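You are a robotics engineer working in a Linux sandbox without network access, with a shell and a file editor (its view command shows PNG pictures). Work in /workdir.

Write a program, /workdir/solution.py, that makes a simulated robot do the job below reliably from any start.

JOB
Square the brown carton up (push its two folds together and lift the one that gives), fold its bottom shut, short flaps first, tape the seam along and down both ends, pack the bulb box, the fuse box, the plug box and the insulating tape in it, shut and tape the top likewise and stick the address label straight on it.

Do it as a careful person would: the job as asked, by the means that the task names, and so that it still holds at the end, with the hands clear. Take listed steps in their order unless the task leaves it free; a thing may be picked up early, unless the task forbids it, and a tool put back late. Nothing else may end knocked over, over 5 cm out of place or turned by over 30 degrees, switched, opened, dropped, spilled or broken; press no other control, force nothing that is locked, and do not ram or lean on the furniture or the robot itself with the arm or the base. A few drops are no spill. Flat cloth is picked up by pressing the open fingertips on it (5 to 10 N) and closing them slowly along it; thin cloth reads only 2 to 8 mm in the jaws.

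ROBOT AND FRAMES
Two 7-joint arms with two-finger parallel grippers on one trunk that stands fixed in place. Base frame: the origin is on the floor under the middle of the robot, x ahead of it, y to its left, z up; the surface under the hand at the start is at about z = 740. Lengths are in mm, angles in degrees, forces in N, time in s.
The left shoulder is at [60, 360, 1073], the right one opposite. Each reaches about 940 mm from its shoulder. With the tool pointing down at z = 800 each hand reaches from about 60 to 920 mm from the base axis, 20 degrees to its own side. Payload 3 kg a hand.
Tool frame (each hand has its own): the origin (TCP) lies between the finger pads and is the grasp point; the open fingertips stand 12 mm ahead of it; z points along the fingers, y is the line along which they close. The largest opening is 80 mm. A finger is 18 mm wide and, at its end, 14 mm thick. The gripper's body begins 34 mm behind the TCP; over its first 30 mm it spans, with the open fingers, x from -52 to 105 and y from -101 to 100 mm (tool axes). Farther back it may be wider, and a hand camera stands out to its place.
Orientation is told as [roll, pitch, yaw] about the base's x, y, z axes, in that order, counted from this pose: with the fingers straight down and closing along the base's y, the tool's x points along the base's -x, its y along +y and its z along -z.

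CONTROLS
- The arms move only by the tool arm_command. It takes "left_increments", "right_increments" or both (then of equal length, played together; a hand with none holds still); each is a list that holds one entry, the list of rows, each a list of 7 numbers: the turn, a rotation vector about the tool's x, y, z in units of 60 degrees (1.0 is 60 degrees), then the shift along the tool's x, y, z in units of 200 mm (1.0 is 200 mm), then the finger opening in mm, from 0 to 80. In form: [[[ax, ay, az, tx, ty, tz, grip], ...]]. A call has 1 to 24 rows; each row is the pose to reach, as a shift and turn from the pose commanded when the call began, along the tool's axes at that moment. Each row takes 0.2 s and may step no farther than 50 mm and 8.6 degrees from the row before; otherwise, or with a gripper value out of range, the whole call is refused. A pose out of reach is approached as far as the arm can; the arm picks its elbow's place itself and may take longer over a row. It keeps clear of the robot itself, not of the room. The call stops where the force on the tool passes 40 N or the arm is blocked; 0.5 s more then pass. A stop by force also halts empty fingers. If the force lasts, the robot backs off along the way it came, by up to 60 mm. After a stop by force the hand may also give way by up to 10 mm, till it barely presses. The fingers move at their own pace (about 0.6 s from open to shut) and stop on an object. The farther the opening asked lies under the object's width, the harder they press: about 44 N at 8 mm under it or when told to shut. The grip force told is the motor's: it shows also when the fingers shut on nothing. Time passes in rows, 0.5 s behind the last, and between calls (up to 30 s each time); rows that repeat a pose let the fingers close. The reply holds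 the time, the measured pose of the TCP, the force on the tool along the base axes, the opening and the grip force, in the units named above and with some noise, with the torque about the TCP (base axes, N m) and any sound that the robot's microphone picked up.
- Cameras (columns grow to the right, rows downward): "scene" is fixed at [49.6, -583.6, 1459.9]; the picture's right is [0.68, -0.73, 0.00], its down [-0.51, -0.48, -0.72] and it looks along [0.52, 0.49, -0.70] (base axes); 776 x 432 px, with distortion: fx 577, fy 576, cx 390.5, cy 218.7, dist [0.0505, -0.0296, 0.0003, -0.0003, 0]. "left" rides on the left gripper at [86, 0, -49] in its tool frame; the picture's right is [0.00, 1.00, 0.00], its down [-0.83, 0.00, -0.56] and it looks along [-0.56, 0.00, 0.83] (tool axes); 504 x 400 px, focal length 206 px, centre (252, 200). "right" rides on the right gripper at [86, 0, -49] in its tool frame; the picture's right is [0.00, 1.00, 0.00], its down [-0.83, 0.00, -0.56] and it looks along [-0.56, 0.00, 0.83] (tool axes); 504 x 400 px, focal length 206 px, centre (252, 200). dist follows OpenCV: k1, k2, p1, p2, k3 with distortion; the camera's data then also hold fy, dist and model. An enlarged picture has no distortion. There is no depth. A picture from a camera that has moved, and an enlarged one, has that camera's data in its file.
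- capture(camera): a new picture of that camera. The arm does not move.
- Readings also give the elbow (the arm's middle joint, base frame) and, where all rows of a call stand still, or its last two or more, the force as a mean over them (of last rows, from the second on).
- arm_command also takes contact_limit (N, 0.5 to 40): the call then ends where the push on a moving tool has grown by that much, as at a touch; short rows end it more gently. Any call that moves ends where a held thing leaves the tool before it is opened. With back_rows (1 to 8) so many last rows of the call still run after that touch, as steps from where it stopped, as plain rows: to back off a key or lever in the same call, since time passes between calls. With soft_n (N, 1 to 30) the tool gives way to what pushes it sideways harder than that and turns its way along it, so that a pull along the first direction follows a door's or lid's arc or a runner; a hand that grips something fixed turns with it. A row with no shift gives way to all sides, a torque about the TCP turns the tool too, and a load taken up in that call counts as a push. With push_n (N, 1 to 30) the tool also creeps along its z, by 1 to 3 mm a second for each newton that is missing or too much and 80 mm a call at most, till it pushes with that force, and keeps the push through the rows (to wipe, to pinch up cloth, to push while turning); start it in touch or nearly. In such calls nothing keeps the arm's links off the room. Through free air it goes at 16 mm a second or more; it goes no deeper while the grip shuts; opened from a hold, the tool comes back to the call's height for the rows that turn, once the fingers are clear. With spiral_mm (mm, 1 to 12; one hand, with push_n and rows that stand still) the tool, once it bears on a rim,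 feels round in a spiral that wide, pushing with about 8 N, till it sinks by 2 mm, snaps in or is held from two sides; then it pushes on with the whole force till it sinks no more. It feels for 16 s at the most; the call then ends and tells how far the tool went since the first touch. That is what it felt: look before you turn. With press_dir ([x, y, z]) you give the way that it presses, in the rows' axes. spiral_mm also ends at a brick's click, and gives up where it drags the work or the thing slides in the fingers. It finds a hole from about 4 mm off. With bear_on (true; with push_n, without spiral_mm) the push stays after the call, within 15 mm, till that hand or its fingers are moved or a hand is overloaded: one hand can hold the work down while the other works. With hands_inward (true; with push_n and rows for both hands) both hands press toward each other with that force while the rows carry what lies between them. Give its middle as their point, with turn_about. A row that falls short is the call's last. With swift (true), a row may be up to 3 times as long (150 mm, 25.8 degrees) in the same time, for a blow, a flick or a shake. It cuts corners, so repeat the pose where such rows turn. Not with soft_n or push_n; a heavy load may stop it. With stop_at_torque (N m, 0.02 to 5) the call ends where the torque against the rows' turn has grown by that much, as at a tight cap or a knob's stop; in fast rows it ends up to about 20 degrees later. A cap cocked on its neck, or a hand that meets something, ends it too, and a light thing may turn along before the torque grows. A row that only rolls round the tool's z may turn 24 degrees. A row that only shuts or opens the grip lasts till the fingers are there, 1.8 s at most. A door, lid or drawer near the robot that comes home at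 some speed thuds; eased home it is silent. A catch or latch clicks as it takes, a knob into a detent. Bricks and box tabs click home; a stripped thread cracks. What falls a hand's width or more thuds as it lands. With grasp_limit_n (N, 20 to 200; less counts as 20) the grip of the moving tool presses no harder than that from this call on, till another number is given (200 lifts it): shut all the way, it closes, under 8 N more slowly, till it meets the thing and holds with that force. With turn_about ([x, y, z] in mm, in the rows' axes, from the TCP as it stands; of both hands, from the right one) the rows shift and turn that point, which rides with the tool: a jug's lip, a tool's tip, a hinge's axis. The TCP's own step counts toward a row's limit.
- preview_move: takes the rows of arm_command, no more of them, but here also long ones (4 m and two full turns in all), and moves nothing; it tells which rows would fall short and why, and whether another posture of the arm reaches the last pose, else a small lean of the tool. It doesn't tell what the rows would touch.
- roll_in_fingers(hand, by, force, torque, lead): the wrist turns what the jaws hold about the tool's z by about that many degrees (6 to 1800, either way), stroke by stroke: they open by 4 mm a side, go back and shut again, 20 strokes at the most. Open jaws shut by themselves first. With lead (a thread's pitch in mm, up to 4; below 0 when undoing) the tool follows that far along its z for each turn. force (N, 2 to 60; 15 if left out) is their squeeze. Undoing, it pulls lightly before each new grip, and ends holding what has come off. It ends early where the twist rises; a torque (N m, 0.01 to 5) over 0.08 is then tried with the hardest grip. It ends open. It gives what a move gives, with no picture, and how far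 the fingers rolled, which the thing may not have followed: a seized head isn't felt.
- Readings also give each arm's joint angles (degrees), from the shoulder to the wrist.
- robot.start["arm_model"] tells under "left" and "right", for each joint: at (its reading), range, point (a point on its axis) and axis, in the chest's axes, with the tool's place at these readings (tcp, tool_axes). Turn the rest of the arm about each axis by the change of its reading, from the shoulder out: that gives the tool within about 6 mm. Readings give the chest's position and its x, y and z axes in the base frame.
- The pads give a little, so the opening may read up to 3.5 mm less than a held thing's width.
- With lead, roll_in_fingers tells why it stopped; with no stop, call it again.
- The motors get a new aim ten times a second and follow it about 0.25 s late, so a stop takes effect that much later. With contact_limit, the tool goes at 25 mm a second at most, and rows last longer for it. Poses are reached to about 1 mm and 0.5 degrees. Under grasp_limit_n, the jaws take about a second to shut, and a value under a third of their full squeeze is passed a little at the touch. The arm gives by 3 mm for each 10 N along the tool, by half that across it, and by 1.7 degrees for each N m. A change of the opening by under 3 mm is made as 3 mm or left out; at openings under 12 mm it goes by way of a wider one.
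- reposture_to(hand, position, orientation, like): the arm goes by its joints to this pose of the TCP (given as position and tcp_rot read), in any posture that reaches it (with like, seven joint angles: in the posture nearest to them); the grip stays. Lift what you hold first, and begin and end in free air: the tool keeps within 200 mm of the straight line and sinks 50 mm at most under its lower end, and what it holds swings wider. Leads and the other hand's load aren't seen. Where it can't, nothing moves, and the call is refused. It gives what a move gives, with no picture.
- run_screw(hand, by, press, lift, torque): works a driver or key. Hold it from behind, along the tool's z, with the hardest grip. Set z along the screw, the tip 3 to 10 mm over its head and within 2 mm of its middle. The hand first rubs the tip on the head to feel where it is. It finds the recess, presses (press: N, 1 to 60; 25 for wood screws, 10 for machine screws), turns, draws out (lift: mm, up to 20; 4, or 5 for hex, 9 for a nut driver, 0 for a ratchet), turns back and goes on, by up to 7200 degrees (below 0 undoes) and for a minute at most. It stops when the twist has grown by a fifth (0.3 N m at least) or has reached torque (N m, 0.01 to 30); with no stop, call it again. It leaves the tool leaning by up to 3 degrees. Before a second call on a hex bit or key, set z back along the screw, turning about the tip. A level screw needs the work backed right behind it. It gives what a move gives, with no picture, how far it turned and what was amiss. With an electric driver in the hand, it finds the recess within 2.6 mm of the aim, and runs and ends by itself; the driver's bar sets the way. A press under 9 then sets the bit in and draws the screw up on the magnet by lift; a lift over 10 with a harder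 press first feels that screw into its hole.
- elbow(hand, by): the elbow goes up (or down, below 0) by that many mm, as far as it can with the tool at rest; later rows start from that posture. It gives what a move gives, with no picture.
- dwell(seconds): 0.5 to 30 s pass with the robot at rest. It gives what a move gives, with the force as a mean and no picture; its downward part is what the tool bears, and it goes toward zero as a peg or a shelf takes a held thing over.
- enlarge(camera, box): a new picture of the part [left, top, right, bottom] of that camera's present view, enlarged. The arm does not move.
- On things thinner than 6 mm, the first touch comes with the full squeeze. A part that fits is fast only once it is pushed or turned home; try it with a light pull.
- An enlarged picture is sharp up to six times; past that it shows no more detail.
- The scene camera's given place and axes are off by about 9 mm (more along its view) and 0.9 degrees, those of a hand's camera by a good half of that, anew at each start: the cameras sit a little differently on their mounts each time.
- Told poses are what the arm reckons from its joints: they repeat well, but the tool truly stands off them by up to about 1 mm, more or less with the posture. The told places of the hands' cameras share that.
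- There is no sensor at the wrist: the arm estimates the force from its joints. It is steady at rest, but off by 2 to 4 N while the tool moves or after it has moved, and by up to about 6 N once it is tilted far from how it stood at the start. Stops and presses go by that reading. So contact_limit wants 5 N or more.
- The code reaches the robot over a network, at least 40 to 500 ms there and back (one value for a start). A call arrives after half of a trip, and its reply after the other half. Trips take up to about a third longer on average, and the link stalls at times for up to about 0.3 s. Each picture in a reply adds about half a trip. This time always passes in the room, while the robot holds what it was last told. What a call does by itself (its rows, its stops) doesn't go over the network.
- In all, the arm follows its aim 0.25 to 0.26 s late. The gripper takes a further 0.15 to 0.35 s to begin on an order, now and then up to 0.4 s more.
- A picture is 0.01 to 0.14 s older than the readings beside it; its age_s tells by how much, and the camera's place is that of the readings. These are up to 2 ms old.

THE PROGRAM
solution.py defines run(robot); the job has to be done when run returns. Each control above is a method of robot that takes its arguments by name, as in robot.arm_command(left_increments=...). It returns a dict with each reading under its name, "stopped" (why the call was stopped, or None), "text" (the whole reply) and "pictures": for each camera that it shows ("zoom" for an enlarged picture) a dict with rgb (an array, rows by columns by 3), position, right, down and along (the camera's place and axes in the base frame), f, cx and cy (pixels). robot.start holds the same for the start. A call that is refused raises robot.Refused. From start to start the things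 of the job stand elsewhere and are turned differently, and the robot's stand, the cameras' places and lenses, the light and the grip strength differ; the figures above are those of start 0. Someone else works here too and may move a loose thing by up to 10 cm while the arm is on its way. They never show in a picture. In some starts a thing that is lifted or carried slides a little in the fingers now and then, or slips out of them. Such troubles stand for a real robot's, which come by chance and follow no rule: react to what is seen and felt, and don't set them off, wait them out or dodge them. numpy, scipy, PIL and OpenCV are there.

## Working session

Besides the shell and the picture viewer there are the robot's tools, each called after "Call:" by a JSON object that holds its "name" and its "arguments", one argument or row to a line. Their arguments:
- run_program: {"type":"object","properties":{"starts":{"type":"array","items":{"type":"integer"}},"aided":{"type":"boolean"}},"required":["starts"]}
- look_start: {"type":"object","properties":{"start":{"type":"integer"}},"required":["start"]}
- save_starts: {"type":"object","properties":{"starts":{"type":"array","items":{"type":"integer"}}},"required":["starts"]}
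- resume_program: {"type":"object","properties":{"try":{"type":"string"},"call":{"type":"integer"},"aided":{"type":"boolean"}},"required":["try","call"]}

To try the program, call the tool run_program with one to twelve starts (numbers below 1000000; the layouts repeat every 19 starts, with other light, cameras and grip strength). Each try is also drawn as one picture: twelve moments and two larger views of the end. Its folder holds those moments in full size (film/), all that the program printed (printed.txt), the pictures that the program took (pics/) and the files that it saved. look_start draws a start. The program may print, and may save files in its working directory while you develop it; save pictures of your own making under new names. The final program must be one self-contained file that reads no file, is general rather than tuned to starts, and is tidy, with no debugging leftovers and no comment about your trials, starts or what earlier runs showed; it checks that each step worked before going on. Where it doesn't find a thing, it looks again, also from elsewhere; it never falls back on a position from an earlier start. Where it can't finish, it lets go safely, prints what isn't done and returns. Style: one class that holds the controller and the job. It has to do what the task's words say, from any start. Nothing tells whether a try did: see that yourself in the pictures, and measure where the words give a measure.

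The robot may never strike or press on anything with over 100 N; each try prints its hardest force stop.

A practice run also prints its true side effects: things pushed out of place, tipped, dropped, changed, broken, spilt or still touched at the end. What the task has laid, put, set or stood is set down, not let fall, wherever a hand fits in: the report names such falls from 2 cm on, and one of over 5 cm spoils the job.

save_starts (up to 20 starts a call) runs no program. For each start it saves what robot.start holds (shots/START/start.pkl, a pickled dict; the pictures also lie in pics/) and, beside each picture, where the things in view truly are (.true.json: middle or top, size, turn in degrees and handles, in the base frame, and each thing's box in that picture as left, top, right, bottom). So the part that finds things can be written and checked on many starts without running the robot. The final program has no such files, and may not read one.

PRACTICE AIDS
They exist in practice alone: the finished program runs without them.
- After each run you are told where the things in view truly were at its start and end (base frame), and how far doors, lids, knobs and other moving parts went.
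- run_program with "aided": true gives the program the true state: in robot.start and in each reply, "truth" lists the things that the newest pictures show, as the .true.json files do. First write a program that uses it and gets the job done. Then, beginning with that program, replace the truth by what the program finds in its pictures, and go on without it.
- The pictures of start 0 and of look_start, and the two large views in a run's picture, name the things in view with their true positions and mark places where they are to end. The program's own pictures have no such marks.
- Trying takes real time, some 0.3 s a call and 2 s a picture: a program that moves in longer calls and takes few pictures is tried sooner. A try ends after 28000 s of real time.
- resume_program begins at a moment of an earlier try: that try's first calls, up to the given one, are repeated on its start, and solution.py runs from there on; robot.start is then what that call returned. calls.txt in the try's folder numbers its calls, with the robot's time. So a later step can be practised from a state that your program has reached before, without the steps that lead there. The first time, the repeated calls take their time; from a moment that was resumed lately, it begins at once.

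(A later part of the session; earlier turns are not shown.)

Call:
{"name": "resume_program", "arguments": {
  "try": "096_start79",
  "call": 383,
  "aided": true
}}

```text
start 79: the program ran to its end; ended at 767 s after 30 calls; force stops 0; side effects: none; picture: runs/097_start79/film.png
truly, at the start (base frame, mm): brown carton middle [533.0, -130.0, 742.0], turned -90.0 degrees; bulb box middle [385.0, 41.0, 760.0], turned 112.0 degrees; brown carton inside top [488.0, -130.0, 818.0], turned -90.0 degrees; fuse box middle [397.0, 190.0, 752.0], turned -20.0 degrees; plug box middle [570.0, 162.0, 760.0], turned 89.0 degrees; insulating tape middle [552.0, 32.0, 749.0], turned -89.0 degrees; address label middle [658.0, 125.0, 815.0], turned -90.0 degrees; label feeder middle [684.0, 125.0, 777.0], turned -90.0 degrees; brown carton back wall middle [533.0, -280.0, 751.0], turned to 178.0 degrees (shut 90.0, open 0.0); brown carton back top flap middle [622.0, -280.0, 751.0], turned to 0.0 degrees (shut 90.0, open 0.0); brown carton right wall middle [533.0, -315.0, 744.0], turned to 2.0 degrees (shut 90.0, open 0.0); brown carton right top flap middle [618.0, -315.0, 744.0], turned to -0.0 degrees (shut 90.0, open 0.0); brown carton front top flap middle [622.0, -130.0, 742.0], turned to 0.0 degrees (shut 90.0, open 0.0); brown carton back bottom flap middle [444.0, -280.0, 751.0], turned to 0.0 degrees (shut 90.0, open 0.0); brown carton left wall middle [533.0, -95.0, 748.0], turned to 2.0 degrees (shut 90.0, open 0.0); brown carton left top flap middle [618.0, -95.0, 748.0], turned to 0.0 degrees (shut 90.0, open 0.0)
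truly, at the end (base frame, mm): brown carton middle [580.0, -177.0, 792.0], turned 0.0 degrees; bulb box middle [385.0, 41.0, 760.0], turned 112.0 degrees; fuse box middle [397.0, 190.0, 752.0], turned -20.0 degrees; plug box middle [570.0, 162.0, 760.0], turned 89.0 degrees; insulating tape middle [552.0, 32.0, 749.0], turned -89.0 degrees; address label middle [658.0, 125.0, 815.0], turned -90.0 degrees; brown carton front top flap middle [580.0, -178.0, 881.0], turned to 0.7 degrees (shut 90.0, open 0.0); brown carton back top flap middle [586.0, -330.0, 881.0], turned to 0.8 degrees (shut 90.0, open 0.0); brown carton left top flap middle [471.0, -254.0, 877.0], turned to 0.0 degrees (shut 90.0, open 0.0); brown carton right top flap middle [694.0, -254.0, 877.0], turned to 1.3 degrees (shut 90.0, open 0.0); brown carton back wall middle [586.0, -331.0, 792.0], turned to 92.5 degrees (shut 90.0, open 0.0); brown carton left wall middle [471.0, -254.0, 792.0], turned to 87.5 degrees (shut 90.0, open 0.0); red tape gun middle [556.0, -532.0, 769.0], turned 10.0 degrees; brown carton front bottom flap middle [580.0, -215.0, 742.0], turned to 90.2 degrees (shut 90.0, open 0.0); brown carton right wall middle [695.0, -254.0, 792.0], turned to 87.5 degrees (shut 90.0, open 0.0); brown carton left bottom flap middle [509.0, -252.0, 746.0], turned to 89.9 degrees (shut 90.0, open 0.0)
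truly, parts that move: brown carton back wall turns from 90 (shut) to 0 (open) degrees: 178 at the start, 45.8 to 178 on the way, 92.5 at the end; brown carton back top flap turns from 90 (shut) to 0 (open) degrees: 0 at the start, 0 to 1.3 on the way, 0.8 at the end; brown carton right wall turns from 90 (shut) to 0 (open) degrees: 2 at the start, 2 to 134.2 on the way, 87.5 at the end; brown carton right top flap turns from 90 (shut) to 0 (open) degrees: -0 at the start, -0 to 1.3 on the way, 1.3 at the end; brown carton front top flap turns from 90 (shut) to 0 (open) degrees: 0 at the start, 0 to 2.5 on the way, 0.7 at the end; brown carton back bottom flap turns from 90 (shut) to 0 (open) degrees: 0 at the start, -0.4 to 90.3 on the way, 90.2 at the end; brown carton left wall turns from 90 (shut) to 0 (open) degrees: 2 at the start, 2 to 134.2 on the way, 87.5 at the end; brown carton left top flap turns from 90 (shut) to 0 (open) degrees: 0 at the start, 0 to 0 on the way, 0 at the end
```

```bash
cd /workdir && cut -c1-330 runs/097_start79/log.txt | sed -n '8,45p'
```

```text
390 arm_com t738   |l [573 -197 972] [-55 55 0] F[2 2 0] T[-0.23 -0.16 -0.07] w80.0 g0 q[47 48 -19 78 88 84 27] |r [574 -365 971] [55 55 0] F[-1 -1 0] T[-0.57 -0.16 -0.2] w80.0 g0 q[-13 33 -5 98 44 110 2]
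391 arm_com t741   |l [577 -217 971] [-54 55 1] F[0 18 2] T[0.31 -0.13 -0.66] w80.0 g1 q[48 51 -20 72 89 84 30] |r [576 -346 972] [53 55 -1] F[0 -18 -2] T[-0.83 -0.21 0.23] w80.0 g0 q[-12 32 -4 99 44 108 3]
# rows 25
392 arm_com t744   |l [512 -200 1004] [-54 -1 0] F[-1 16 1] T[0.29 -0.25 -0.17] w80.0 g0 q[70 26 -25 106 90 39 -20] |r [510 -329 1006] [54 -1 0] F[3 -17 0] T[-1.0 -0.03 0.2] w80.0 g0 q[-11 -3 -3 138 55 73 -46]
# 0 16 True [509.1 -207.2 1004.8] [509.5 -320.9 1004.8]
393 arm_com t745   |l [509 -199 997] [-54 -5 0] F[1 17 1] T[0.47 0.1 -0.03] w80.0 g0 q[70 25 -24 107 93 36 -25] |r [508 -327 999] [54 -5 0] F[2 -18 1] T[-1.01 -0.23 0.1] w80.0 g0 q[-11 -4 -3 140 57 70 -50]
# 16 17 True [505.7 -206 998.2] [506 -319.8 998.2]
394 arm_com t746   |l [506 -197 988] [-54 -9 0] F[0 15 0] T[0.49 0.1 0.06] w80.0 g1 q[71 26 -24 108 97 34 -32] |r [505 -326 991] [54 -9 0] F[2 -16 1] T[-1.15 -0.13 0.15] w80.0 g0 q[-10 -4 -3 142 60 68 -56]
# 17 18 True [502.8 -204.8 989.8] [503.1 -318.6 989.8]
395 arm_com t747   |l [503 -196 980] [-54 -12 0] F[-1 14 1] T[0.53 -0.18 0.14] w80.0 g1 q[71 26 -23 109 102 31 -39] |r [502 -325 983] [54 -12 0] F[2 -16 1] T[-1.0 -0.1 0.08] w80.0 g0 q[-10 -4 -3 144 63 66 -61]
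# 18 19 True [500 -203.6 981.4] [500.3 -317.4 981.4]
396 arm_com t748   |l [501 -195 971] [-54 -16 0] F[0 14 1] T[0.34 0.05 0.26] w80.0 g0 q[72 26 -23 109 107 29 -46] |r [499 -324 973] [54 -16 0] F[1 -17 2] T[-0.93 -0.1 0.09] w80.0 g0 q[-10 -4 -3 146 66 64 -67]
# 19 20 True [497.9 -202.4 971.4] [498.1 -316.2 971.4]
397 capture t0 {'camera': 'scene'} 
# peek swing W88/93/- F1/1/1/0 z849.0 tilt87
398 arm_com t749   |l [499 -194 960] [-54 -20 0] F[0 14 0] T[0.39 -0.2 0.25] w80.0 g1 q[74 27 -24 109 113 28 -54] |r [498 -322 962] [54 -20 0] F[2 -17 0] T[-0.86 -0.05 0.09] w80.0 g0 q[-10 -4 -3 148 70 62 -73]
# 20 21 True [495.8 -201.2 961.4] [496 -315 961.4]
399 arm_com t749   |l [497 -192 948] [-54 -24 0] F[0 13 2] T[0.44 0.02 0.22] w80.0 g0 q[74 28 -25 109 120 27 -63] |r [496 -321 951] [54 -24 0] F[3 -16 1] T[-0.96 -0.04 0.25] w80.0 g0 q[-10 -2 -3 149 73 61 -79]
# 21 22 True [494.6 -200 949.9] [494.7 -313.8 949.9]
400 arm_com t750   |l [496 -191 937] [-54 -27 0] F[0 14 2] T[0.55 -0.1 0.16] w80.0 g0 q[75 30 -25 109 126 27 -71] |r [494 -320 940] [54 -28 0] F[2 -16 0] T[-0.76 -0.2 0.07] w80.0 g0 q[-9 -2 -3 150 77 60 -86]
# 22 23 True [493.4 -198.8 938.5] [493.4 -312.6 938.5]
401 arm_com t751   |l [495 -190 924] [-54 -31 0] F[0 14 2] T[0.54 -0.01 0.2] w80.0 g0 q[76 31 -26 110 133 28 -80] |r [494 -318 926] [54 -31 0] F[2 -17 0] T[-0.8 -0.2 0.0] w80.0 g0 q[-9 0 -3 150 81 60 -93]
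# 23 24 True [493.1 -197.6 925.9] [493.1 -311.4 925.9]
402 capture t0 {'camera': 'scene'} 
# peek swing W88/93/- F1/1/1/0 z829.0 tilt88
403 arm_com t752   |l [496 -189 912] [-54 -35 0] F[0 14 2] T[0.37 -0.05 0.32] w80.0 g0 q[78 33 -28 110 139 29 -87] |r [494 -317 914] [54 -35 0] F[0 -17 -1] T[-0.64 -0.22 -0.02] w80.0 g0 q[-9 2 -3 151 85 60 -100]
# 24 25 True [492.8 -196.4 913.2] [492.8 -310.2 913.2]
404 arm_com t756   |l [470 -189 853] [-54 -35 0] F[1 13 4] T[0.14 -0.05 0.19] w80.0 g0 q[79 38 -27 111 149 34 -95] |r [469 -318 855] [54 -35 0] F[-1 -16 5] T[-0.85 -0.15 -0.16] w80.0 g0 q[-10 11 -3 152 90 60 -111]
405 arm_com t757   |l [468 -172 854] [-55 -35 0] F[0 -1 0] T[-0.26 0.05 -0.09] w80.0 g0 q[78 36 -28 115 148 38 -96] |r [468 -334 853] [55 -35 0] F[2 0 -2] T[-0.4 -0.1 0.27] w80.0 g0 q[-12 12 -5 150 86 63 -111]
406 arm_com t760   |l [532 -121 1091] [-55 -5 0] F[0 0 1] T[-0.3 -0.16 -0.01] w80.0 g0 q[70 11 -32 114 80 42 -19] |r [532 -386 1092] [55 -5 0] F[1 -1 -2] T[-0.2 -0.08 0.09] w80.0 g0 q[-14 -4 -8 127 51 84 -43]
407 repostu t762   |l [485 -166 1095] [-30 -10 -39] F[1 0 2] T[-0.12 0.05 -0.01] w80.0 g0 q[52 16 -7 99 37 58 -15]
408 repostu t764   |l [519 -127 1119] [0 -1 -62] F[0 -1 -1] T[-0.05 -0.08 -0.1] w80.0 g0 q[36 20 13 85 -5 74 -12]
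409 repostu t765   |r [508 -376 1087] [27 -9 28] F[2 0 0] T[-0.11 -0.02 0.21] w80.0 g0 q[-11 -11 -2 129 26 76 -52]
410 repostu t766   |r [510 -374 1119] [0 -1 58] F[0 1 1] T[-0.18 0.03 0.07] w80.0 g0 q[-8 -19 5 132 3 67 -62]
411 arm_com t767   |l [519 -127 1119] [0 -1 -62] F[1 0 0] T[-0.16 0.16 -0.08] w80.0 g0 q[36 20 13 85 -4 74 -12] |r [510 -375 1119] [0 -1 58] F[0 1 1] T[-0.19 -0.04 0.05] w80.0 g0 q[-8 -19 5 132 3 67 -62]
412 enlarge t0 {'camera': 'left'} 
413 enlarge t0 {'camera': 'right'} 
# carton upright [583.2 -254.9 -0.4] moved [-2.8 -1.6 -0.4] err [0.2 -0.9 -0.4] skew -2.3 [0 2 1 0] up0.80 W88/92/88 F1/1/1/0 z792.0 tilt90
```

```bash
cd /workdir && python3 mk.py from=096_start79:8 n=1
```

```text
096_start79 call 383
```

Call:
{"name": "resume_program", "arguments": {
  "try": "096_start79",
  "call": 383,
  "aided": true
}}

```text
start 79: the program ran to its end; ended at 812 s after 42 calls; force stops 1, the hardest at 46 N; side effects: none; picture: runs/098_start79/film.png
truly, at the start (base frame, mm): brown carton middle [533.0, -130.0, 742.0], turned -90.0 degrees; bulb box middle [385.0, 41.0, 760.0], turned 112.0 degrees; brown carton inside top [488.0, -130.0, 818.0], turned -90.0 degrees; fuse box middle [397.0, 190.0, 752.0], turned -20.0 degrees; plug box middle [570.0, 162.0, 760.0], turned 89.0 degrees; insulating tape middle [552.0, 32.0, 749.0], turned -89.0 degrees; address label middle [658.0, 125.0, 815.0], turned -90.0 degrees; label feeder middle [684.0, 125.0, 777.0], turned -90.0 degrees; brown carton back wall middle [533.0, -280.0, 751.0], turned to 178.0 degrees (shut 90.0, open 0.0); brown carton back top flap middle [622.0, -280.0, 751.0], turned to 0.0 degrees (shut 90.0, open 0.0); brown carton right wall middle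 [533.0, -315.0, 744.0], turned to 2.0 degrees (shut 90.0, open 0.0); brown carton right top flap middle [618.0, -315.0, 744.0], turned to -0.0 degrees (shut 90.0, open 0.0); brown carton front top flap middle [622.0, -130.0, 742.0], turned to 0.0 degrees (shut 90.0, open 0.0); brown carton back bottom flap middle [444.0, -280.0, 751.0], turned to 0.0 degrees (shut 90.0, open 0.0); brown carton left wall middle [533.0, -95.0, 748.0], turned to 2.0 degrees (shut 90.0, open 0.0); brown carton left top flap middle [618.0, -95.0, 748.0], turned to 0.0 degrees (shut 90.0, open 0.0)
truly, at the end (base frame, mm): brown carton middle [580.0, -177.0, 792.0], turned 0.0 degrees; bulb box middle [385.0, 41.0, 760.0], turned 112.0 degrees; fuse box middle [397.0, 190.0, 752.0], turned -20.0 degrees; plug box middle [570.0, 162.0, 760.0], turned 89.0 degrees; insulating tape middle [552.0, 32.0, 749.0], turned -89.0 degrees; address label middle [658.0, 125.0, 815.0], turned -90.0 degrees; brown carton front top flap middle [580.0, -177.0, 881.0], turned to 0.7 degrees (shut 90.0, open 0.0); brown carton back top flap middle [585.0, -330.0, 881.0], turned to 0.8 degrees (shut 90.0, open 0.0); brown carton left top flap middle [471.0, -253.0, 877.0], turned to 0.0 degrees (shut 90.0, open 0.0); brown carton right top flap middle [694.0, -254.0, 877.0], turned to 1.2 degrees (shut 90.0, open 0.0); brown carton back wall middle [585.0, -330.0, 792.0], turned to 92.1 degrees (shut 90.0, open 0.0); brown carton left wall middle [471.0, -253.0, 792.0], turned to 87.9 degrees (shut 90.0, open 0.0); red tape gun middle [556.0, -532.0, 769.0], turned 10.0 degrees; brown carton right wall middle [694.0, -254.0, 792.0], turned to 87.9 degrees (shut 90.0, open 0.0); brown carton front bottom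 flap middle [580.0, -215.0, 742.0], turned to 90.2 degrees (shut 90.0, open 0.0); brown carton left bottom flap middle [509.0, -252.0, 746.0], turned to 89.9 degrees (shut 90.0, open 0.0)
truly, parts that move: brown carton back wall turns from 90 (shut) to 0 (open) degrees: 178 at the start, 92.1 to 178 on the way, 92.1 at the end; brown carton back top flap turns from 90 (shut) to 0 (open) degrees: 0 at the start, 0 to 0.8 on the way, 0.8 at the end; brown carton right wall turns from 90 (shut) to 0 (open) degrees: 2 at the start, 2 to 87.9 on the way, 87.9 at the end; brown carton right top flap turns from 90 (shut) to 0 (open) degrees: -0 at the start, -0 to 1.2 on the way, 1.2 at the end; brown carton front top flap turns from 90 (shut) to 0 (open) degrees: 0 at the start, 0 to 0.7 on the way, 0.7 at the end; brown carton back bottom flap turns from 90 (shut) to 0 (open) degrees: 0 at the start, 0 to 90.3 on the way, 90.2 at the end; brown carton left wall turns from 90 (shut) to 0 (open) degrees: 2 at the start, 2 to 87.9 on the way, 87.9 at the end; brown carton left top flap turns from 90 (shut) to 0 (open) degrees: 0 at the start, 0 to 0 on the way, 0 at the end
Backing off: stopped in row 1 (right hand): the force on the tool passed its limit at 46 N (the readings are from after the stop); the commanded pose is now the measured one
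```

```bash
cd /workdir && cut -c1-420 runs/098_start79/log.txt | grep -E "^(39[0-6]|41[0-7]) "; python3 - <<'E'
import glob,re
for f in sorted(glob.glob('runs/09[056]_start*/log.txt')):
    L=open(f).read().split('\n')
    i=[k for k,l in enumerate(L) if l.startswith('# PHASE 8')]
    if not i: continue
    A=[l for l in L[i[0]:i[0]+22] if 'arm_com' in l]
    l=A[2]
    print(f[5:17], re.sub(r' T\[[^]]*\] w80.0 g\d','',l)[:220])
E
```

```text
390 arm_com t738   |l [573 -197 972] [-55 55 0] F[1 1 1] T[-0.29 -0.21 -0.11] w80.0 g0 q[47 48 -19 78 88 84 27] |r [575 -365 972] [55 55 1] F[2 -2 -2] T[-0.24 -0.06 -0.02] w80.0 g0 q[-13 33 -5 97 43 110 2]
391 arm_com t740   |l [577 -217 971] [-54 55 1] F[0 17 2] T[0.15 -0.1 -0.9] w80.0 g0 q[48 51 -21 72 89 84 30] |r [576 -346 972] [53 55 -1] F[2 -17 -1] T[-0.95 -0.09 0.39] w80.0 g1 q[-12 32 -4 98 44 108 3]
392 arm_com t745   |l [493 -191 936] [-54 -32 0] F[-5 16 23] T[0.42 -0.14 0.28] w80.1 g0 q[77 30 -27 110 134 28 -81] |r [492 -320 935] [54 -32 0] F[-8 -19 24] T[-0.79 -0.54 0.23] w80.1 g0 q[-10 -1 -3 151 81 60 -93]
393 arm_com t746  STOP stopped in row 1 (right hand): the force on the tool passed its limit at 46 N (the readings are from after the stop); the commanded pose is now the measured one |l [494 -192 933] [-54 -33 0] F[2 1 1] T[0.14 0.18 0.14] w80.0 g1 q[77 30 -27 110 135 28 -83] |r [493 -322 930] [54 -34 0] F[1 -2 0] T[-0.52 -0.06 0.26] w80.0 g0 q[-10 0 -3 151 82 61 -96] >>stopped in row 1 (right hand): the force on th
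394 arm_com t748   |l [493 -192 934] [-54 -33 0] F[2 0 2] T[-0.05 0.14 -0.03] w80.0 g1 q[77 30 -27 110 135 28 -82] |r [492 -322 931] [54 -34 0] F[1 -2 0] T[-0.48 -0.1 0.26] w80.0 g0 q[-10 0 -3 151 82 61 -96]
395 arm_com t753   |l [576 -216 987] [-54 55 0] F[0 18 1] T[0.29 -0.18 -0.5] w80.0 g0 q[47 50 -19 73 87 84 31] |r [574 -345 989] [53 55 0] F[1 -17 -2] T[-0.88 -0.1 0.55] w80.0 g0 q[-12 30 -4 99 44 110 4]
396 arm_com t756   |l [572 -188 1062] [-56 55 0] F[0 1 -1] T[-0.28 -0.24 0.11] w80.0 g0 q[47 40 -20 80 85 86 33] |r [574 -372 1063] [55 55 1] F[-1 -1 -2] T[-0.29 -0.1 -0.27] w80.0 g0 q[-15 26 -5 94 45 118 8]
410 repostu t785   |r [532 -381 1100] [30 18 18] F[0 0 2] T[-0.37 -0.16 -0.05] w80.0 g0 q[3 4 -14 109 19 97 -27]
411 repostu t787   |r [591 -371 1062] [55 55 8] F[-1 1 -1] T[-0.54 -0.07 -0.13] w80.0 g0 q[-16 33 -1 84 41 123 8]
412 arm_com t788   |l [566 -197 972] [-55 55 8] F[1 1 2] T[-0.02 -0.28 -0.03] w80.0 g0 q[51 43 -20 87 93 76 26] |r [590 -363 972] [55 55 8] F[0 -1 -1] T[-0.51 -0.05 -0.14] w80.0 g0 q[-15 38 -1 88 39 115 2]
413 arm_com t791   |l [573 -217 971] [-54 55 8] F[-3 18 3] T[0.26 -0.07 -0.53] w80.0 g0 q[52 46 -22 81 94 77 29] |r [588 -345 972] [53 55 6] F[3 -16 -2] T[-0.96 -0.28 0.31] w80.0 g0 q[-13 37 0 90 39 113 3]
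414 arm_com t796   |l [496 -190 925] [-54 -31 1] F[0 14 2] T[0.41 0.13 0.35] w80.0 g0 q[78 32 -28 110 134 28 -79] |r [494 -319 927] [54 -31 0] F[2 -16 1] T[-0.87 -0.23 -0.06] w80.0 g0 q[-13 1 1 150 81 60 -93]
415 arm_com t797   |l [495 -188 912] [-54 -35 0] F[-1 13 2] T[0.3 -0.16 0.36] w80.0 g0 q[79 33 -30 110 140 30 -87] |r [493 -317 914] [54 -35 0] F[0 -15 2] T[-0.84 -0.15 -0.09] w80.0 g0 q[-13 2 1 151 85 60 -100]
416 arm_com t800   |l [470 -189 852] [-53 -35 0] F[1 12 2] T[0.64 0.18 0.26] w80.0 g0 q[80 39 -29 111 149 34 -94] |r [468 -317 854] [54 -35 0] F[1 -14 1] T[-1.0 -0.15 -0.06] w80.0 g0 q[-14 11 0 152 90 60 -111]
417 arm_com t802   |l [467 -173 853] [-55 -35 0] F[0 -1 2] T[-0.05 0.06 0.16] w80.0 g0 q[80 36 -29 115 149 38 -95] |r [468 -334 853] [55 -35 0] F[1 -1 -2] T[-0.33 -0.08 0.2] w80.0 g0 q[-15 12 -1 150 86 62 -110]
090_start40/ 309 arm_com t697   |l [505 -126 925] [-54 -31 0] F[-1 14 0] T[0.13 -0.03 0.43] w80.1 g1 q[69 24 -23 119 131 32 -85] |r [503 -254 926] [54 -31 0] F[0 -15 2] T[-0.5 0.28 -0.19] w80.1 g1 q[-7 1 6 150 90 54 -93]
090_start41/ 276 arm_com t605   |l [495 -166 924] [-54 -31 0] F[4 16 3] T[0.69 0.33 -0.17] w80.1 g0 q[71 28 -22 113 133 28 -84] |r [493 -295 927] [54 -31 0] F[-2 -14 1] T[-0.4 0.08 -0.14] w80.1 g0 q[-9 0 0 151 85 58 -93]
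090_start42/ 278 arm_com t718   |l [496 -187 924] [-53 -31 0] F[-1 13 0] q[77 31 -27 110 133 28 -80] |r [493 -316 926] [54 -31 0] F[2 -18 -2] q[-10 0 -1 151 82 59 -93]
090_start44/ 285 arm_com t697   |l [443 -196 925] [-54 -31 0] F[0 14 0] T[0.59 0.17 0.48] w79.9 g1 q[81 27 -26 114 141 26 -86] |r [441 -324 927] [54 -31 0] F[1 -13 1] T[-0.94 -0.25 -0.32] w79.9 g0 q[-10 -7 -6 159 79 60 -95]
090_start46/ 269 arm_com t652   |l [482 -163 924] [-53 -31 0] F[-3 16 0] T[0.61 -0.19 0.72] w79.9 g0 q[77 27 -27 116 135 29 -84] |r [480 -292 927] [54 -31 0] F[2 -16 1] T[-0.52 0.46 0.04] w79.9 g0 q[-9 -2 1 154 85 58 -93]
090_start48/ 281 arm_com t701   |l [502 -166 925] [-53 -31 0] F[0 14 -1] T[0.12 -0.02 0.46] w79.9 g0 q[76 29 -28 113 132 30 -80] |r [500 -295 926] [54 -31 0] F[0 -17 -1] T[-0.18 -0.38 0.13] w79.9 g0 q[-10 1 2 150 85 58 -93]
090_start50/ 290 arm_com t659   |l [471 -235 927] [-54 -31 0] F[-1 11 5] T[0.93 0.17 0.11] w80.1 g1 q[88 37 -35 105 136 27 -73] |r [469 -364 927] [54 -31 0] F[-1 -16 7] T[-0.62 0.16 -0.19] w80.1 g0 q[-13 -1 -8 152 74 63 -94]
090_start52/ 308 arm_com t673   |l [454 -92 924] [-53 -31 0] F[-1 11 1] T[0.72 0.23 0.44] w79.9 g0 q[69 16 -22 130 137 31 -94] |r [453 -220 926] [54 -31 0] F[-1 -14 -1] T[-0.08 -0.13 -0.27] w79.9 g0 q[-2 -6 7 158 98 52 -94]
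090_start53/ 282 arm_com t591   |l [458 -239 924] [-53 -31 1] F[-2 15 0] T[0.78 0.03 0.52] w79.9 g1 q[83 35 -28 104 139 23 -79] |r [458 -368 927] [54 -31 0] F[4 -15 0] T[-0.74 -0.31 0.03] w79.9 g1 q[-16 -2 -6 153 73 64 -95]
090_start54/ 310 arm_com t639   |l [503 -241 925] [-54 -31 0] F[1 13 0] T[0.66 -0.4 0.31] w79.9 g0 q[80 39 -29 100 132 26 -72] |r [501 -370 927] [54 -31 0] F[-1 -17 0] T[-0.3 -0.34 -0.06] w79.9 g0 q[-19 3 -1 147 75 64 -93]
095_start57/ 289 arm_com t655   |l [475 -176 924] [-54 -31 0] F[1 16 2] T[1.02 0.1 0.04] w79.9 g0 q[83 29 -32 115 136 30 -82] |r [473 -304 926] [54 -31 0] F[2 -14 1] T[-0.73 -0.05 -0.12] w79.9 g0 q[-14 -3 4 154 83 59 -94]
095_start58/ 280 arm_com t575   |l [487 -243 927] [-54 -32 0] F[-2 14 5] T[0.59 0.34 0.13] w79.9 g0 q[81 37 -28 101 133 25 -74] |r [486 -371 927] [54 -31 0] F[2 -19 1] T[-0.27 0.0 -0.07] w79.9 g0 q[-15 1 -5 149 74 64 -93]
095_start62/ 266 arm_com t610   |l [492 -143 925] [-53 -31 0] F[-2 17 -1] q[72 25 -24 118 133 30 -85] |r [489 -272 926] [54 -31 0] F[1 -16 1] q[-5 -1 1 152 88 56 -93]
095_start64/ 299 arm_com t595   |l [423 -98 924] [-54 -31 1] F[-2 15 -1] T[0.56 0.11 0.41] w80.1 g0 q[73 14 -22 132 143 30 -98] |r [424 -227 926] [54 -31 0] F[0 -16 2] T[-0.46 0.11 -0.13] w80.1 g0 q[-13 -11 17 164 97 55 -94]
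095_start65/ 288 arm_com t701   |l [480 -167 929] [-54 -32 0] F[-7 17 9] T[0.55 -0.52 0.3] w79.9 g0 q[78 27 -28 116 136 30 -85] |r [480 -295 928] [54 -32 0] F[-1 -15 7] T[-0.58 -0.2 -0.26] w79.9 g0 q[-9 -2 0 154 85 58 -94]
095_start66/ 283 arm_com t567   |l [455 -163 924] [-54 -31 1] F[-1 17 -3] T[0.41 0.07 0.52] w79.9 g0 q[86 26 -34 119 140 29 -85] |r [454 -291 927] [54 -31 1] F[2 -13 0] T[-0.61 0.22 -0.34] w79.9 g0 q[-18 -6 9 158 84 59 -94]
095_start68/ 284 arm_com t606   |l [492 -260 925] [-54 -31 0] F[-2 15 -2] T[0.51 -0.09 0.31] w79.9 g0 q[82 41 -30 97 132 25 -70] |r [489 -389 927] [54 -31 -1] F[-2 -17 2] T[-0.09 -0.1 -0.36] w79.9 g0 q[-12 3 -12 147 72 66 -93]
095_start70/ 289 arm_com t579   |l [502 -116 924] [-53 -31 0] F[2 14 -1] q[64 22 -19 120 131 31 -87] |r [502 -246 927] [54 -31 0] F[-1 -13 2] q[-6 0 6 150 92 54 -93]
095_start74/ 283 arm_com t652   |l [455 -216 925] [-54 -31 0] F[-2 14 0] T[0.25 -0.33 0.44] w80.1 g2 q[88 33 -34 110 138 27 -78] |r [452 -344 927] [54 -31 0] F[1 -14 -2] T[-0.46 0.07 -0.14] w80.1 g0 q[-12 -4 -6 156 76 62 -94]
095_start75/ 297 arm_com t636   |l [457 -141 924] [-54 -31 2] F[-1 14 2] T[0.87 0.42 0.04] w80.1 g1 q[79 23 -28 122 140 29 -89] |r [457 -270 926] [54 -31 1] F[2 -16 -2] T[-0.07 0.12 0.08] w80.1 g1 q[-16 -5 11 157 88 58 -94]
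096_start78/ 278 arm_com t578   |l [504 -124 925] [-54 -31 1] F[-2 18 -2] q[68 24 -22 119 132 31 -86] |r [503 -253 926] [54 -31 0] F[-3 -11 1] q[-7 1 6 150 91 54 -92]
096_start79/ 391 arm_com t744  STOP stopped in row 24 (right hand): the force on the tool passed its limit at 50 N (the readings are from after the stop); the commanded pose is now the measured one |l [494 -192 940] [-54 -30 1] F[0 1
096_start80/ 276 arm_com t558   |l [494 -190 928] [-54 -32 0] F[-5 15 7] q[77 31 -27 110 134 28 -81] |r [493 -318 928] [54 -31 0] F[-3 -16 4] q[-11 0 -2 150 81 60 -93]
096_start82/ 283 arm_com t639   |l [443 -195 924] [-54 -31 0] F[2 16 -2] T[0.66 0.04 0.26] w80.1 g0 q[81 27 -26 114 142 26 -87] |r [442 -324 927] [54 -31 0] F[0 -15 -1] T[-0.56 0.22 -0.24] w80.1 g0 q[-14 -7 -1 159 79 61 -95]
096_start84/ 276 arm_com t595   |l [481 -165 925] [-54 -31 0] F[3 18 -2] q[77 27 -27 116 135 29 -84] |r [480 -293 926] [54 -31 0] F[-2 -14 2] q[-9 -2 1 154 85 58 -94]
096_start86/ 282 arm_com t578   |l [514 -164 924] [-53 -31 0] F[1 15 0] q[68 29 -21 111 130 28 -81] |r [512 -293 927] [54 -31 0] F[6 -16 0] q[-10 2 2 148 84 58 -92]
096_start88/ 284 arm_com t576   |l [472 -234 925] [-54 -32 0] F[0 12 0] q[87 37 -34 105 136 27 -74] |r [469 -362 928] [54 -32 0] F[0 -16 0] q[-16 -1 -4 152 75 64 -94]
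096_start90/ 307 arm_com t655   |l [454 -92 925] [-54 -31 0] F[-3 17 3] q[69 16 -22 130 137 31 -94] |r [453 -221 926] [54 -31 0] F[3 -16 0] q[-2 -6 7 158 97 52 -94]
096_start91/ 282 arm_com t669   |l [458 -237 925] [-54 -31 1] F[1 13 -2] T[0.47 0.11 0.17] w80.1 g0 q[93 38 -39 106 138 27 -72] |r [457 -365 926] [54 -31 0] F[1 -12 1] T[-0.52 0.13 0.2] w80.1 g0 q[-12 -2 -10 154 73 64 -95]
096_start92/ 328 arm_com t631   |l [489 -242 928] [-54 -32 0] F[-7 12 8] q[82 38 -30 101 133 26 -73] |r [487 -371 928] [54 -32 0] F[-2 -21 4] q[-14 1 -7 149 74 64 -93]
```

```bash
cd /workdir && sed -n '1,72p' src/d_job.py; sed -n '1,135p' src/a_head.py
```

```text
    # ------------------------------------------------------------------ where to work

    def frame_of(self, across):
        """The carton's place, with the yaw of the way ahead: along its length, or across it."""
        x, y, yaw = self.places['carton']
        return vec(x, y, wrap(yaw + 90 * across, 180))

    def station(self, outline, depth, works, arriving, gap=(25, 4), turns=(-10, 0, 10, 20, 30)):
        """The best place for the carton.  There its outline is clear of other things, it has so much depth of
        desk on the robot's side, and the arms can do the works, even if it comes to stand a little off.  Works are
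        legs laid out round the origin, or functions that rate places.  Arriving rates the way to one place."""
        def rated(work, places, tries):
            return work(places) if callable(work) else self.rate(work, places, tries)[0]

        here = self.places['carton']
        xs = np.arange(self.desk + depth - 10, self.places['leaflet'][0] - 80, 15)
        ys = self.places['leaflet'][1] + np.arange(-240, 241, 24)
        places = np.array([*itertools.product(xs, ys, turns), self.frame_of(True), self.frame_of(False)])
        costs = (penalty(self.room_on_way(outline, places, places, 1), *gap)
                 + penalty(places[:, 0] - self.desk - depth, 15, -15) + NO_GO * (np.abs(places[:, 2]) > 55)
                 + 0.01 * np.linalg.norm(places[:, :2] - here[:2], axis=1) + 0.02 * np.abs(places[:, 2]))
        for work in works:
            fit = costs < min(NO_GO, costs.min() + 40)
            costs[~fit] += NO_GO
            if fit.any():
                costs[fit] += rated(work, places[fit], 20)
        least, best = 2 * NO_GO, None
        for index in costs.argsort()[:80]:
            if costs[index] > min(least - 4, NO_GO):
                break
            way = arriving(places[index])
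            if way < NO_GO and costs[index] + way < least:
                around = places[index] + np.array([(4, 4, 3), (4, -4, -3), (-4, 4, -3), (-4, -4, 3)])
                risk = np.mean(sum(rated(work, around, 40) for work in works) >= NO_GO)
                if costs[index] + way + 40 * risk < least:
                    least, best = costs[index] + way + 40 * risk, places[index]
        if best is None:
            raise RuntimeError('no room on the desk')
        return best

    def room_on_way(self, outline, starts, ends, count=10, name='carton'):
        """The least gap between an outline of a thing and the others, on straight ways."""
        places = np.linspace(*np.broadcast_arrays(starts, ends), count)
        return gaps(laid_out(outline + 10 * UP, places), self.obstacles(name)).min((0, -1))

    def way_cost(self, outline, start, end):
        """How near the carton comes to other things on its way."""
        return penalty(self.room_on_way(outline, start, end), 20, min(5, self.room_on_way(outline, start, start) - 3))

    def work(self, legs, **outcome):
        """Runs legs on the carton and measures what came of it.  If they are cut short, the hands go back."""
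        self.stage(legs)
        try:
            self.play(legs)
        except RuntimeError as trouble:
            print(f'Backing off: {trouble}')
            self.retrace()
            self.see_carton({}, outcome)
        else:
            self.see_carton(outcome, {})

    def cost_of(self, legs, but=('carton',)):
        return self.rate(legs, [ORIGIN], 40, but=but)[0][0]

    @staticmethod
    def circle(radius):
        return np.array([radius * ring / 4 * heading(turn)
                         for ring in (1, 2, 3, 4) for turn in range(0, 360, 60 // ring)])

    @staticmethod
    def rectangle(ahead, aside):
        shares = np.linspace(-1, 1, 11)
"""Erects a flat carton, packs it, tapes it and labels it, with two arms.

Lengths are in mm, angles in degrees.  A pose is (position, axes, finger opening).  A place is
(x, y, yaw) on the table.  A solid is (centre, axes, half sizes, colour, number of sides).
"""
import functools
import itertools
import re

import cv2
import numpy as np
from scipy.spatial.transform import Rotation

TABLE = 740.0
AHEAD, LEFT, UP = np.eye(3)
ORIGIN = np.zeros(3)
FINGERS_DOWN = np.diag([-1.0, 1.0, -1.0])
HANDS = ('left', 'right')
SIDE = {'left': 1, 'right': -1}

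# The hand camera in the tool frame: its place, and its right, down and along as columns.
CAMERA_AT = np.array([86.0, 0.0, -49.0])
CAMERA_AXES = np.array([[0.0, -0.8269, -0.5623], [1.0, 0.0, 0.0], [0.0, -0.5623, 0.8269]])

# Mean and spread of log(red / green) and log(blue / green).
COLOURS = {
    'kraft': (0.21, -0.40, 0.11, 0.14), 'wood': (0.60, -0.60, 0.14, 0.35),
    'white': (0.01, -0.07, 0.08, 0.08), 'slate': (-0.12, 0.10, 0.14, 0.16),
    'yellow': (0.15, -1.05, 0.12, 0.35), 'red': (0.88, -0.15, 0.35, 0.13),
    'blue': (-0.45, 0.40, 0.22, 0.18), 'green': (-0.58, -0.54, 0.32, 0.28),
    'orange': (0.43, -0.85, 0.10, 0.25), 'crimson': (0.97, -0.21, 0.33, 0.16),
}

# The carton: inner half sizes, card thickness, half heights of the walls, lengths of the flaps.
HALF_LENGTH, HALF_WIDTH, CARD = 110.0, 75.0, 3.5
LONG_WALL, SHORT_WALL, LONG_FLAP, SHORT_FLAP = 50.5, 46.5, 75.0, 77.0
MIDDLE_LEVEL = {'lying': TABLE + HALF_WIDTH + CARD, 'inverted': TABLE + LONG_WALL + LONG_FLAP,
                'on end': TABLE + HALF_LENGTH + CARD, 'upright': TABLE + LONG_WALL + CARD / 2}
OPEN, SPREAD, SPRUNG, SHUT = (0, 0, 0, 0), (-52, 0, -52, 0), (51, 90, 51, 90), (90, 90, 90, 90)

# Size and colour of what is packed.
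GOODS = {
    'bulb box': ((85, 40, 40), 'yellow'), 'fuse box': ((66, 42, 24), 'crimson'),
    'plug box': ((60, 52, 40), 'blue'), 'insulating tape': ((54, 54, 19), 'green'),
}
# Where each goes in the carton: how far left of its middle, on what, and how long it may lie across.
SLOTS = {'bulb box': (-29, None, 85), 'fuse box': (-32, 'bulb box', 66),
         'plug box': (45, None, 54), 'insulating tape': (42, 'plug box', 54)}
LABEL_LEVEL, LABEL_ASIDE = TABLE + 75, 36.0

# The tape gun, in the frame of a hand that comes square on its handle: its roller, and spheres (x, y, z, radius)
# that fill it.  Its seat is how it lies in the jaws: shifted along x and z, and pitched.  It is taken at the
# pitch to which its weight would turn it.
GUN_SEAT = np.array([22.8, -7.0, 17.3])
ROLLER, ROLLER_RADIUS, HANDLE = np.array([-194.2, -36.5, 0.0]), 12.0, 22.0
ROLLER_OUT = HALF_LENGTH + CARD + ROLLER_RADIUS
GUN_SPHERES = np.array([(-91, 27, 0, 56), (-160, -15, 0, 28), (-188, -32, 0, 20), (45, 0, 0, 18), (88, 0, 0, 18)])

# A comfortable posture, the spread of the postures that are tried, and where an idle hand waits.
EASY_POSTURE = np.array([0.0, -10, 0, 125, 0, 65, -20])
POSTURE_SPREAD = np.array([45.0, 30, 45, 15, 85, 30, 70])
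PARKED = {hand: (np.array([330.0, 560 * SIDE[hand], 1130]), FINGERS_DOWN, 80) for hand in HANDS}
ARM, UPPER_ARM, FOREARM, WRIST, WRIST_AND_HAND = np.s_[:11, :6, 6:13, 10:11, 11:]
TRUNK = (np.array([[0.0, 0, 900]]), np.array([150.0]))
NO_LOAD = np.zeros((0, 4))
NO_GO = 100


def vec(*values):
    return np.array(values, float)


def unit(v):
    return v / np.linalg.norm(v)


def sin(deg):
    return np.sin(np.radians(deg))


def cos(deg):
    return np.cos(np.radians(deg))


def wrap(deg, period=360):
    return (deg + period / 2) % period - period / 2


def heading(deg):
    return vec(cos(deg), sin(deg), 0)


def about(axis, deg):
    return Rotation.from_rotvec(np.radians(deg) * np.asarray(axis, float)).as_matrix()


def yawed(deg):
    return np.array([[cos(deg), -sin(deg), 0], [sin(deg), cos(deg), 0], [0, 0, 1]])


def axes_from(z, y):
    return np.column_stack([np.cross(y, z), y, z])


def roll_pitch_yaw(turn):
    yaw = np.degrees(np.arctan2(turn[1, 0], turn[0, 0]))
    rest = yawed(-yaw) @ turn
    return np.r_[np.degrees(np.arctan2((-rest[1, 2], -rest[2, 0]), (rest[1, 1], rest[0, 0]))), yaw]


def angle_between(first, second):
    return np.degrees(np.arccos(np.clip((np.sum(first * second) - 1) / 2, -1, 1)))


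def solid(centre, half, axes=np.eye(3), colour=None, sides=4):
    return vec(*centre), axes, vec(*half), colour, sides


def moved(solids, origin, axes):
    return [(origin + axes @ c, axes @ a, *rest) for c, a, *rest in solids]


def placed(solids, place):
    return moved(solids, vec(place[0], place[1], TABLE), yawed(place[2]))


def laid_out(points, places):
    """Points round the origin, set on the table at each of many places."""
    x, y, z = points.T
    c, s = cos(places[..., 2:]), sin(places[..., 2:])
    return np.stack([places[..., :1] + c * x - s * y, places[..., 1:2] + s * x + c * y, TABLE + z + 0 * c], -1)


def stacked(solids):
    return (np.array([s[i] for s in solids]) for i in range(3))
```

```bash
cd /workdir && sed -n '135,339p' src/a_head.py
```

```text
    return (np.array([s[i] for s in solids]) for i in range(3))


def carton_shape(stance, skew=0.0, flaps=OPEN):
    """The carton's panels over the origin.  The flaps (long, short, long, short) are the upper
    ones, as angles from open toward shut.  Its length runs along x unless it stands on end."""
    width = HALF_WIDTH * vec(sin(skew), cos(skew), 0)
    length = vec(HALF_LENGTH, 0, 0)
    corners = [-length - width, length - width, length + width, width - length]
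    lower = 90 if stance in ('on end', 'upright') else 0
    panels = []
    for i in range(4):
        start, end = corners[i], corners[(i + 1) % 4]
        along, half = unit(end - start), np.linalg.norm(end - start) / 2
        inward = np.cross(UP, along)
        middle = (start + end) / 2 - inward * CARD / 2
        hinge, flap = (SHORT_WALL, SHORT_FLAP) if i % 2 else (LONG_WALL, LONG_FLAP)
        panels.append(solid(middle, (half, CARD / 2, hinge), axes_from(UP, inward), 'kraft'))
        for way, angle in ((1, flaps[i]), (-1, lower)):
            tip = way * UP * cos(angle) + inward * sin(angle)
            panels.append(solid(middle + way * hinge * UP + tip * flap / 2, (half - 2, CARD / 2, flap / 2),
                                axes_from(tip, np.cross(tip, along)), 'kraft'))
    if stance == 'lying':
        return moved(panels, UP * (width[1] + CARD), about(AHEAD, 90))
    return moved(panels, UP * (MIDDLE_LEVEL[stance] - TABLE), about(LEFT, -90 if stance == 'on end' else 0))


def goods_shape(name, size):
    return [solid(UP * size[2] / 2, vec(*size) / 2, colour=GOODS[name][1], sides=24 if 'tape' in name else 4)]


def gun_shape(roll=0):
    """The tape gun, from a spot on its handle.  It lies on its plate, or is rolled by 180 or by 90 either way."""
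    nose = solid((175, -22 * cos(roll), 29), (34, 24, 29))
    if roll == 0:
        return [solid((-33, 0, 29), (64, 9, 15), colour='red'),
                solid((90, 24.5, 27.5), (53, 53, 25), colour='orange', sides=24),
                solid((90, 24.5, 52.8), (38, 38, 0.2), colour='red', sides=24), nose]
    if roll == 180:
        return [solid((-42, 0, 21), (55, 9, 15), colour='red'),
                solid((90, -24.5, 26), (53, 53, 25), colour='orange', sides=24),
                solid((80, -10, 54), (67, 33, 1)), nose]
    slope = about(LEFT, -7.3 if roll > 0 else -20)
    return moved([solid((64, 0, 11), (64, 15, 9), colour='red'),
                  solid((187, 0, 11 + 24.5 * sin(roll)), (53, 53, 25), about(AHEAD, 90), 'orange', 24),
                  solid((272, 0, 11 - 22 * sin(roll)), (34, 29, 24))], -97 * AHEAD, slope)


def held_gun_shape(seat):
    """The tape gun in the tool frame."""
    axes = about(LEFT, seat[2]) @ FINGERS_DOWN
    return moved(gun_shape(), vec(seat[0], 0, seat[1]) - 29 * axes[:, 2], axes)


def label_shape():
    """The label, its length along x, and the feeder under it."""
    return [solid((0, 0, LABEL_LEVEL - TABLE), (57, 38, 0.2), colour='white'),
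            solid((26, 0, 37), (59, 60, 37))]


def ways_to_lie(name):
    """How a loose thing can lie, the usual way first: a size with the height last, or the gun's roll."""
    if name not in GOODS:
        return [0, 180, 90, -90] if name == 'tape gun' else [None]
    size = GOODS[name][0]
    others = {other for other in itertools.permutations(size) if other[0] >= other[1]} - {size}
    return [size] + sorted(others) * name.endswith('box')


def leaflet_shape():
    """The standing leaflet, from the middle of its foot; it leans toward x."""
    lean = about(LEFT, 28.5)
    return [solid(lean @ vec(1, 0, 151), (1, 210.5, 151), lean, 'white')]


# What stands beside and behind the leaflet is kept clear of as a whole.
BACK_OF_DESK = [solid((260, 610, 160), (300, 400, 160)), solid((290, -610, 45), (300, 400, 45)),
                solid((330, 0, 400), (100, 1000, 400))]


def prism(sides):
    """Corners, and normals of the side faces, of a prism of half size one."""
    turns = np.arange(sides) * 360 / sides
    radius = 2 ** 0.5 if sides == 4 else 1
    corners = radius * np.column_stack([cos(turns - 180 / sides), sin(turns - 180 / sides)])
    return corners, np.column_stack([cos(turns), sin(turns)])


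def ray_depths(eye, points, solids):
    """Where the ray to each point enters each solid, as a share of the way; inf where it misses."""
    centres, axes, halves = stacked(solids)
    halves = halves * np.array([[1, 1, 1] if s[4] == 4 else [0.85, 0.85, 1] for s in solids])
    origin = np.einsum('sji,sj->si', axes, eye - centres)
    way = np.einsum('sji,nj->nsi', axes, points - eye) + 1e-9
    one, two = (-halves - origin) / way, (halves - origin) / way
    enter, leave = np.minimum(one, two).max(-1), np.maximum(one, two).min(-1)
    return np.where((enter < leave) & (leave > 0), enter, np.inf)


def gaps(points, solids):
    """Distance of each point from the nearest solid."""
    least = np.full(points.shape[:-1], np.inf)
    for centre, axes, half, _, sides in solids:
        local = (points - centre) @ axes
        out = np.abs(local) - half
        if sides > 4:
            out = np.stack([np.hypot(local[..., 0], local[..., 1]) - half[0], out[..., 2]], -1)
        outside = np.maximum(out, 0)
        least = np.minimum(least, np.sqrt((outside * outside).sum(-1)) + np.minimum(out.max(-1), 0))
    return least


def corners_of(solids):
    signs = np.array(list(itertools.product((-1, 1), repeat=3)))
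    return np.vstack([centre + signs * half @ axes.T for centre, axes, half, _, _ in solids])


def bounds(solids):
    low, high = corners_of(solids).min(0), corners_of(solids).max(0)
    return solid((low + high) / 2, (high - low) / 2)


def hand_spheres(opening):
    """Spheres (x, y, z, radius) that fill the hand, its camera and its wrist, in the tool frame."""
    spheres = [(-42, 0, -62, 22), (92, 0, -66, 21), (55, 0, -82, 10), (0, 0, -130, 48), (0, 0, -185, 52),
               (0, 0, -240, 52)]
    spheres += [(0, y, z, 21) for y in np.linspace(-84, 84, 7) for z in (-55, -82)]
    for k in (-1, 1):
        spheres += [(0, k * (opening / 2 + 5), 3, 10), (0, k * (opening / 2 + 14), -22, 12),
                    (0, k * 92, -46, 15), (0, k * 70, -130, 26)]
    return np.array(spheres)


def hand_points(opening):
    """Points on the edges of the hand's body, its block, its camera and its fingers, in the tool frame."""
    boxes = [((-20, -104, -100), (20, 104, -34)), ((-55, -17, -80), (-31, 17, -44)), ((74, -14, -82), (111, 14, -49)),
             ((-44, -30, -200), (44, 30, -110))]
    for k in (-1, 1):
        boxes += [((-9, k * opening / 2, -8), (9, k * (opening / 2 + 13), 12)),
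                  ((-10, k * opening / 2, -34), (10, k * (opening / 2 + 24), -22))]
    return np.array([point for low, high in boxes for point in itertools.product(
        *(np.linspace(a, b, int(abs(b - a) / 25) + 2) for a, b in zip(low, high)))])


def penalty(value, good, bad):
    """Nothing while a value is on the good side, 10 at the bad mark, and very much beyond that."""
    share = np.maximum((good - value) / (good - bad), 0)
    return 10 * np.minimum(share, 3) ** 2 + 100 * (share > 1)


def rows_between(start, leg, step, turn):
    """Steps of the hands from their poses through those of a leg, all hands in time."""
    paths = {hand: leg[hand] for hand in HANDS if hand in leg}
    rows, last = {hand: [] for hand in paths}, dict(start)
    for i in range(max(len(path) for path in paths.values())):
        goals = {hand: path[min(i, len(path) - 1)] for hand, path in paths.items()}
        count = int(max(max(np.linalg.norm(goal[0] - last[hand][0]) / step,
                            angle_between(goal[1], last[hand][1]) / turn) for hand, goal in goals.items()) + 0.999)
        for hand, (position, axes, opening) in goals.items():
            swing = Rotation.from_matrix(last[hand][1].T @ axes).as_rotvec()
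            rows[hand] += [(last[hand][0] + share * (position - last[hand][0]),
                            last[hand][1] @ Rotation.from_rotvec(share * swing).as_matrix(), opening)
                           for share in np.linspace(0, 1, max(count, 1) + 1)[1:]]
        last.update(goals)
    return rows


def increment(start, pose):
    """A row of arm_command."""
    turn = np.degrees(Rotation.from_matrix(start[1].T @ pose[1]).as_rotvec())
    return np.r_[turn / 60, (pose[0] - start[0]) @ start[1] / 200, pose[2]].tolist()


def pose_at(pose, place):
    """A pose that was laid out round the origin, for a place."""
    return vec(place[0], place[1], 0) + yawed(place[2]) @ pose[0], yawed(place[2]) @ pose[1], pose[2]


def at_place(legs, place):
    return [{key: [pose_at(pose, place) for pose in value] if key in HANDS else value for key, value in leg.items()}
            for leg in legs]


def touching(point, axes, spot, opening):
    """The pose that brings a spot of the tool frame to a point."""
    return point - axes @ spot, axes, opening


def shifted(pose, shift, opening=None):
    return pose[0] + shift, pose[1], pose[2] if opening is None else opening


def leaning(hand, lean):
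    """Fingers down and closing along y, with the hand leaning out to its own side."""
    return about(AHEAD, -SIDE[hand] * lean) @ FINGERS_DOWN


def both(pose_of, rows, **pace):
    """A leg in which both hands go through pose_of(hand, *row)."""
    return dict({hand: [pose_of(hand, *row) for row in rows] for hand in HANDS}, **pace)


class Packer:
    """The controller of both arms and their cameras, and the job."""
```

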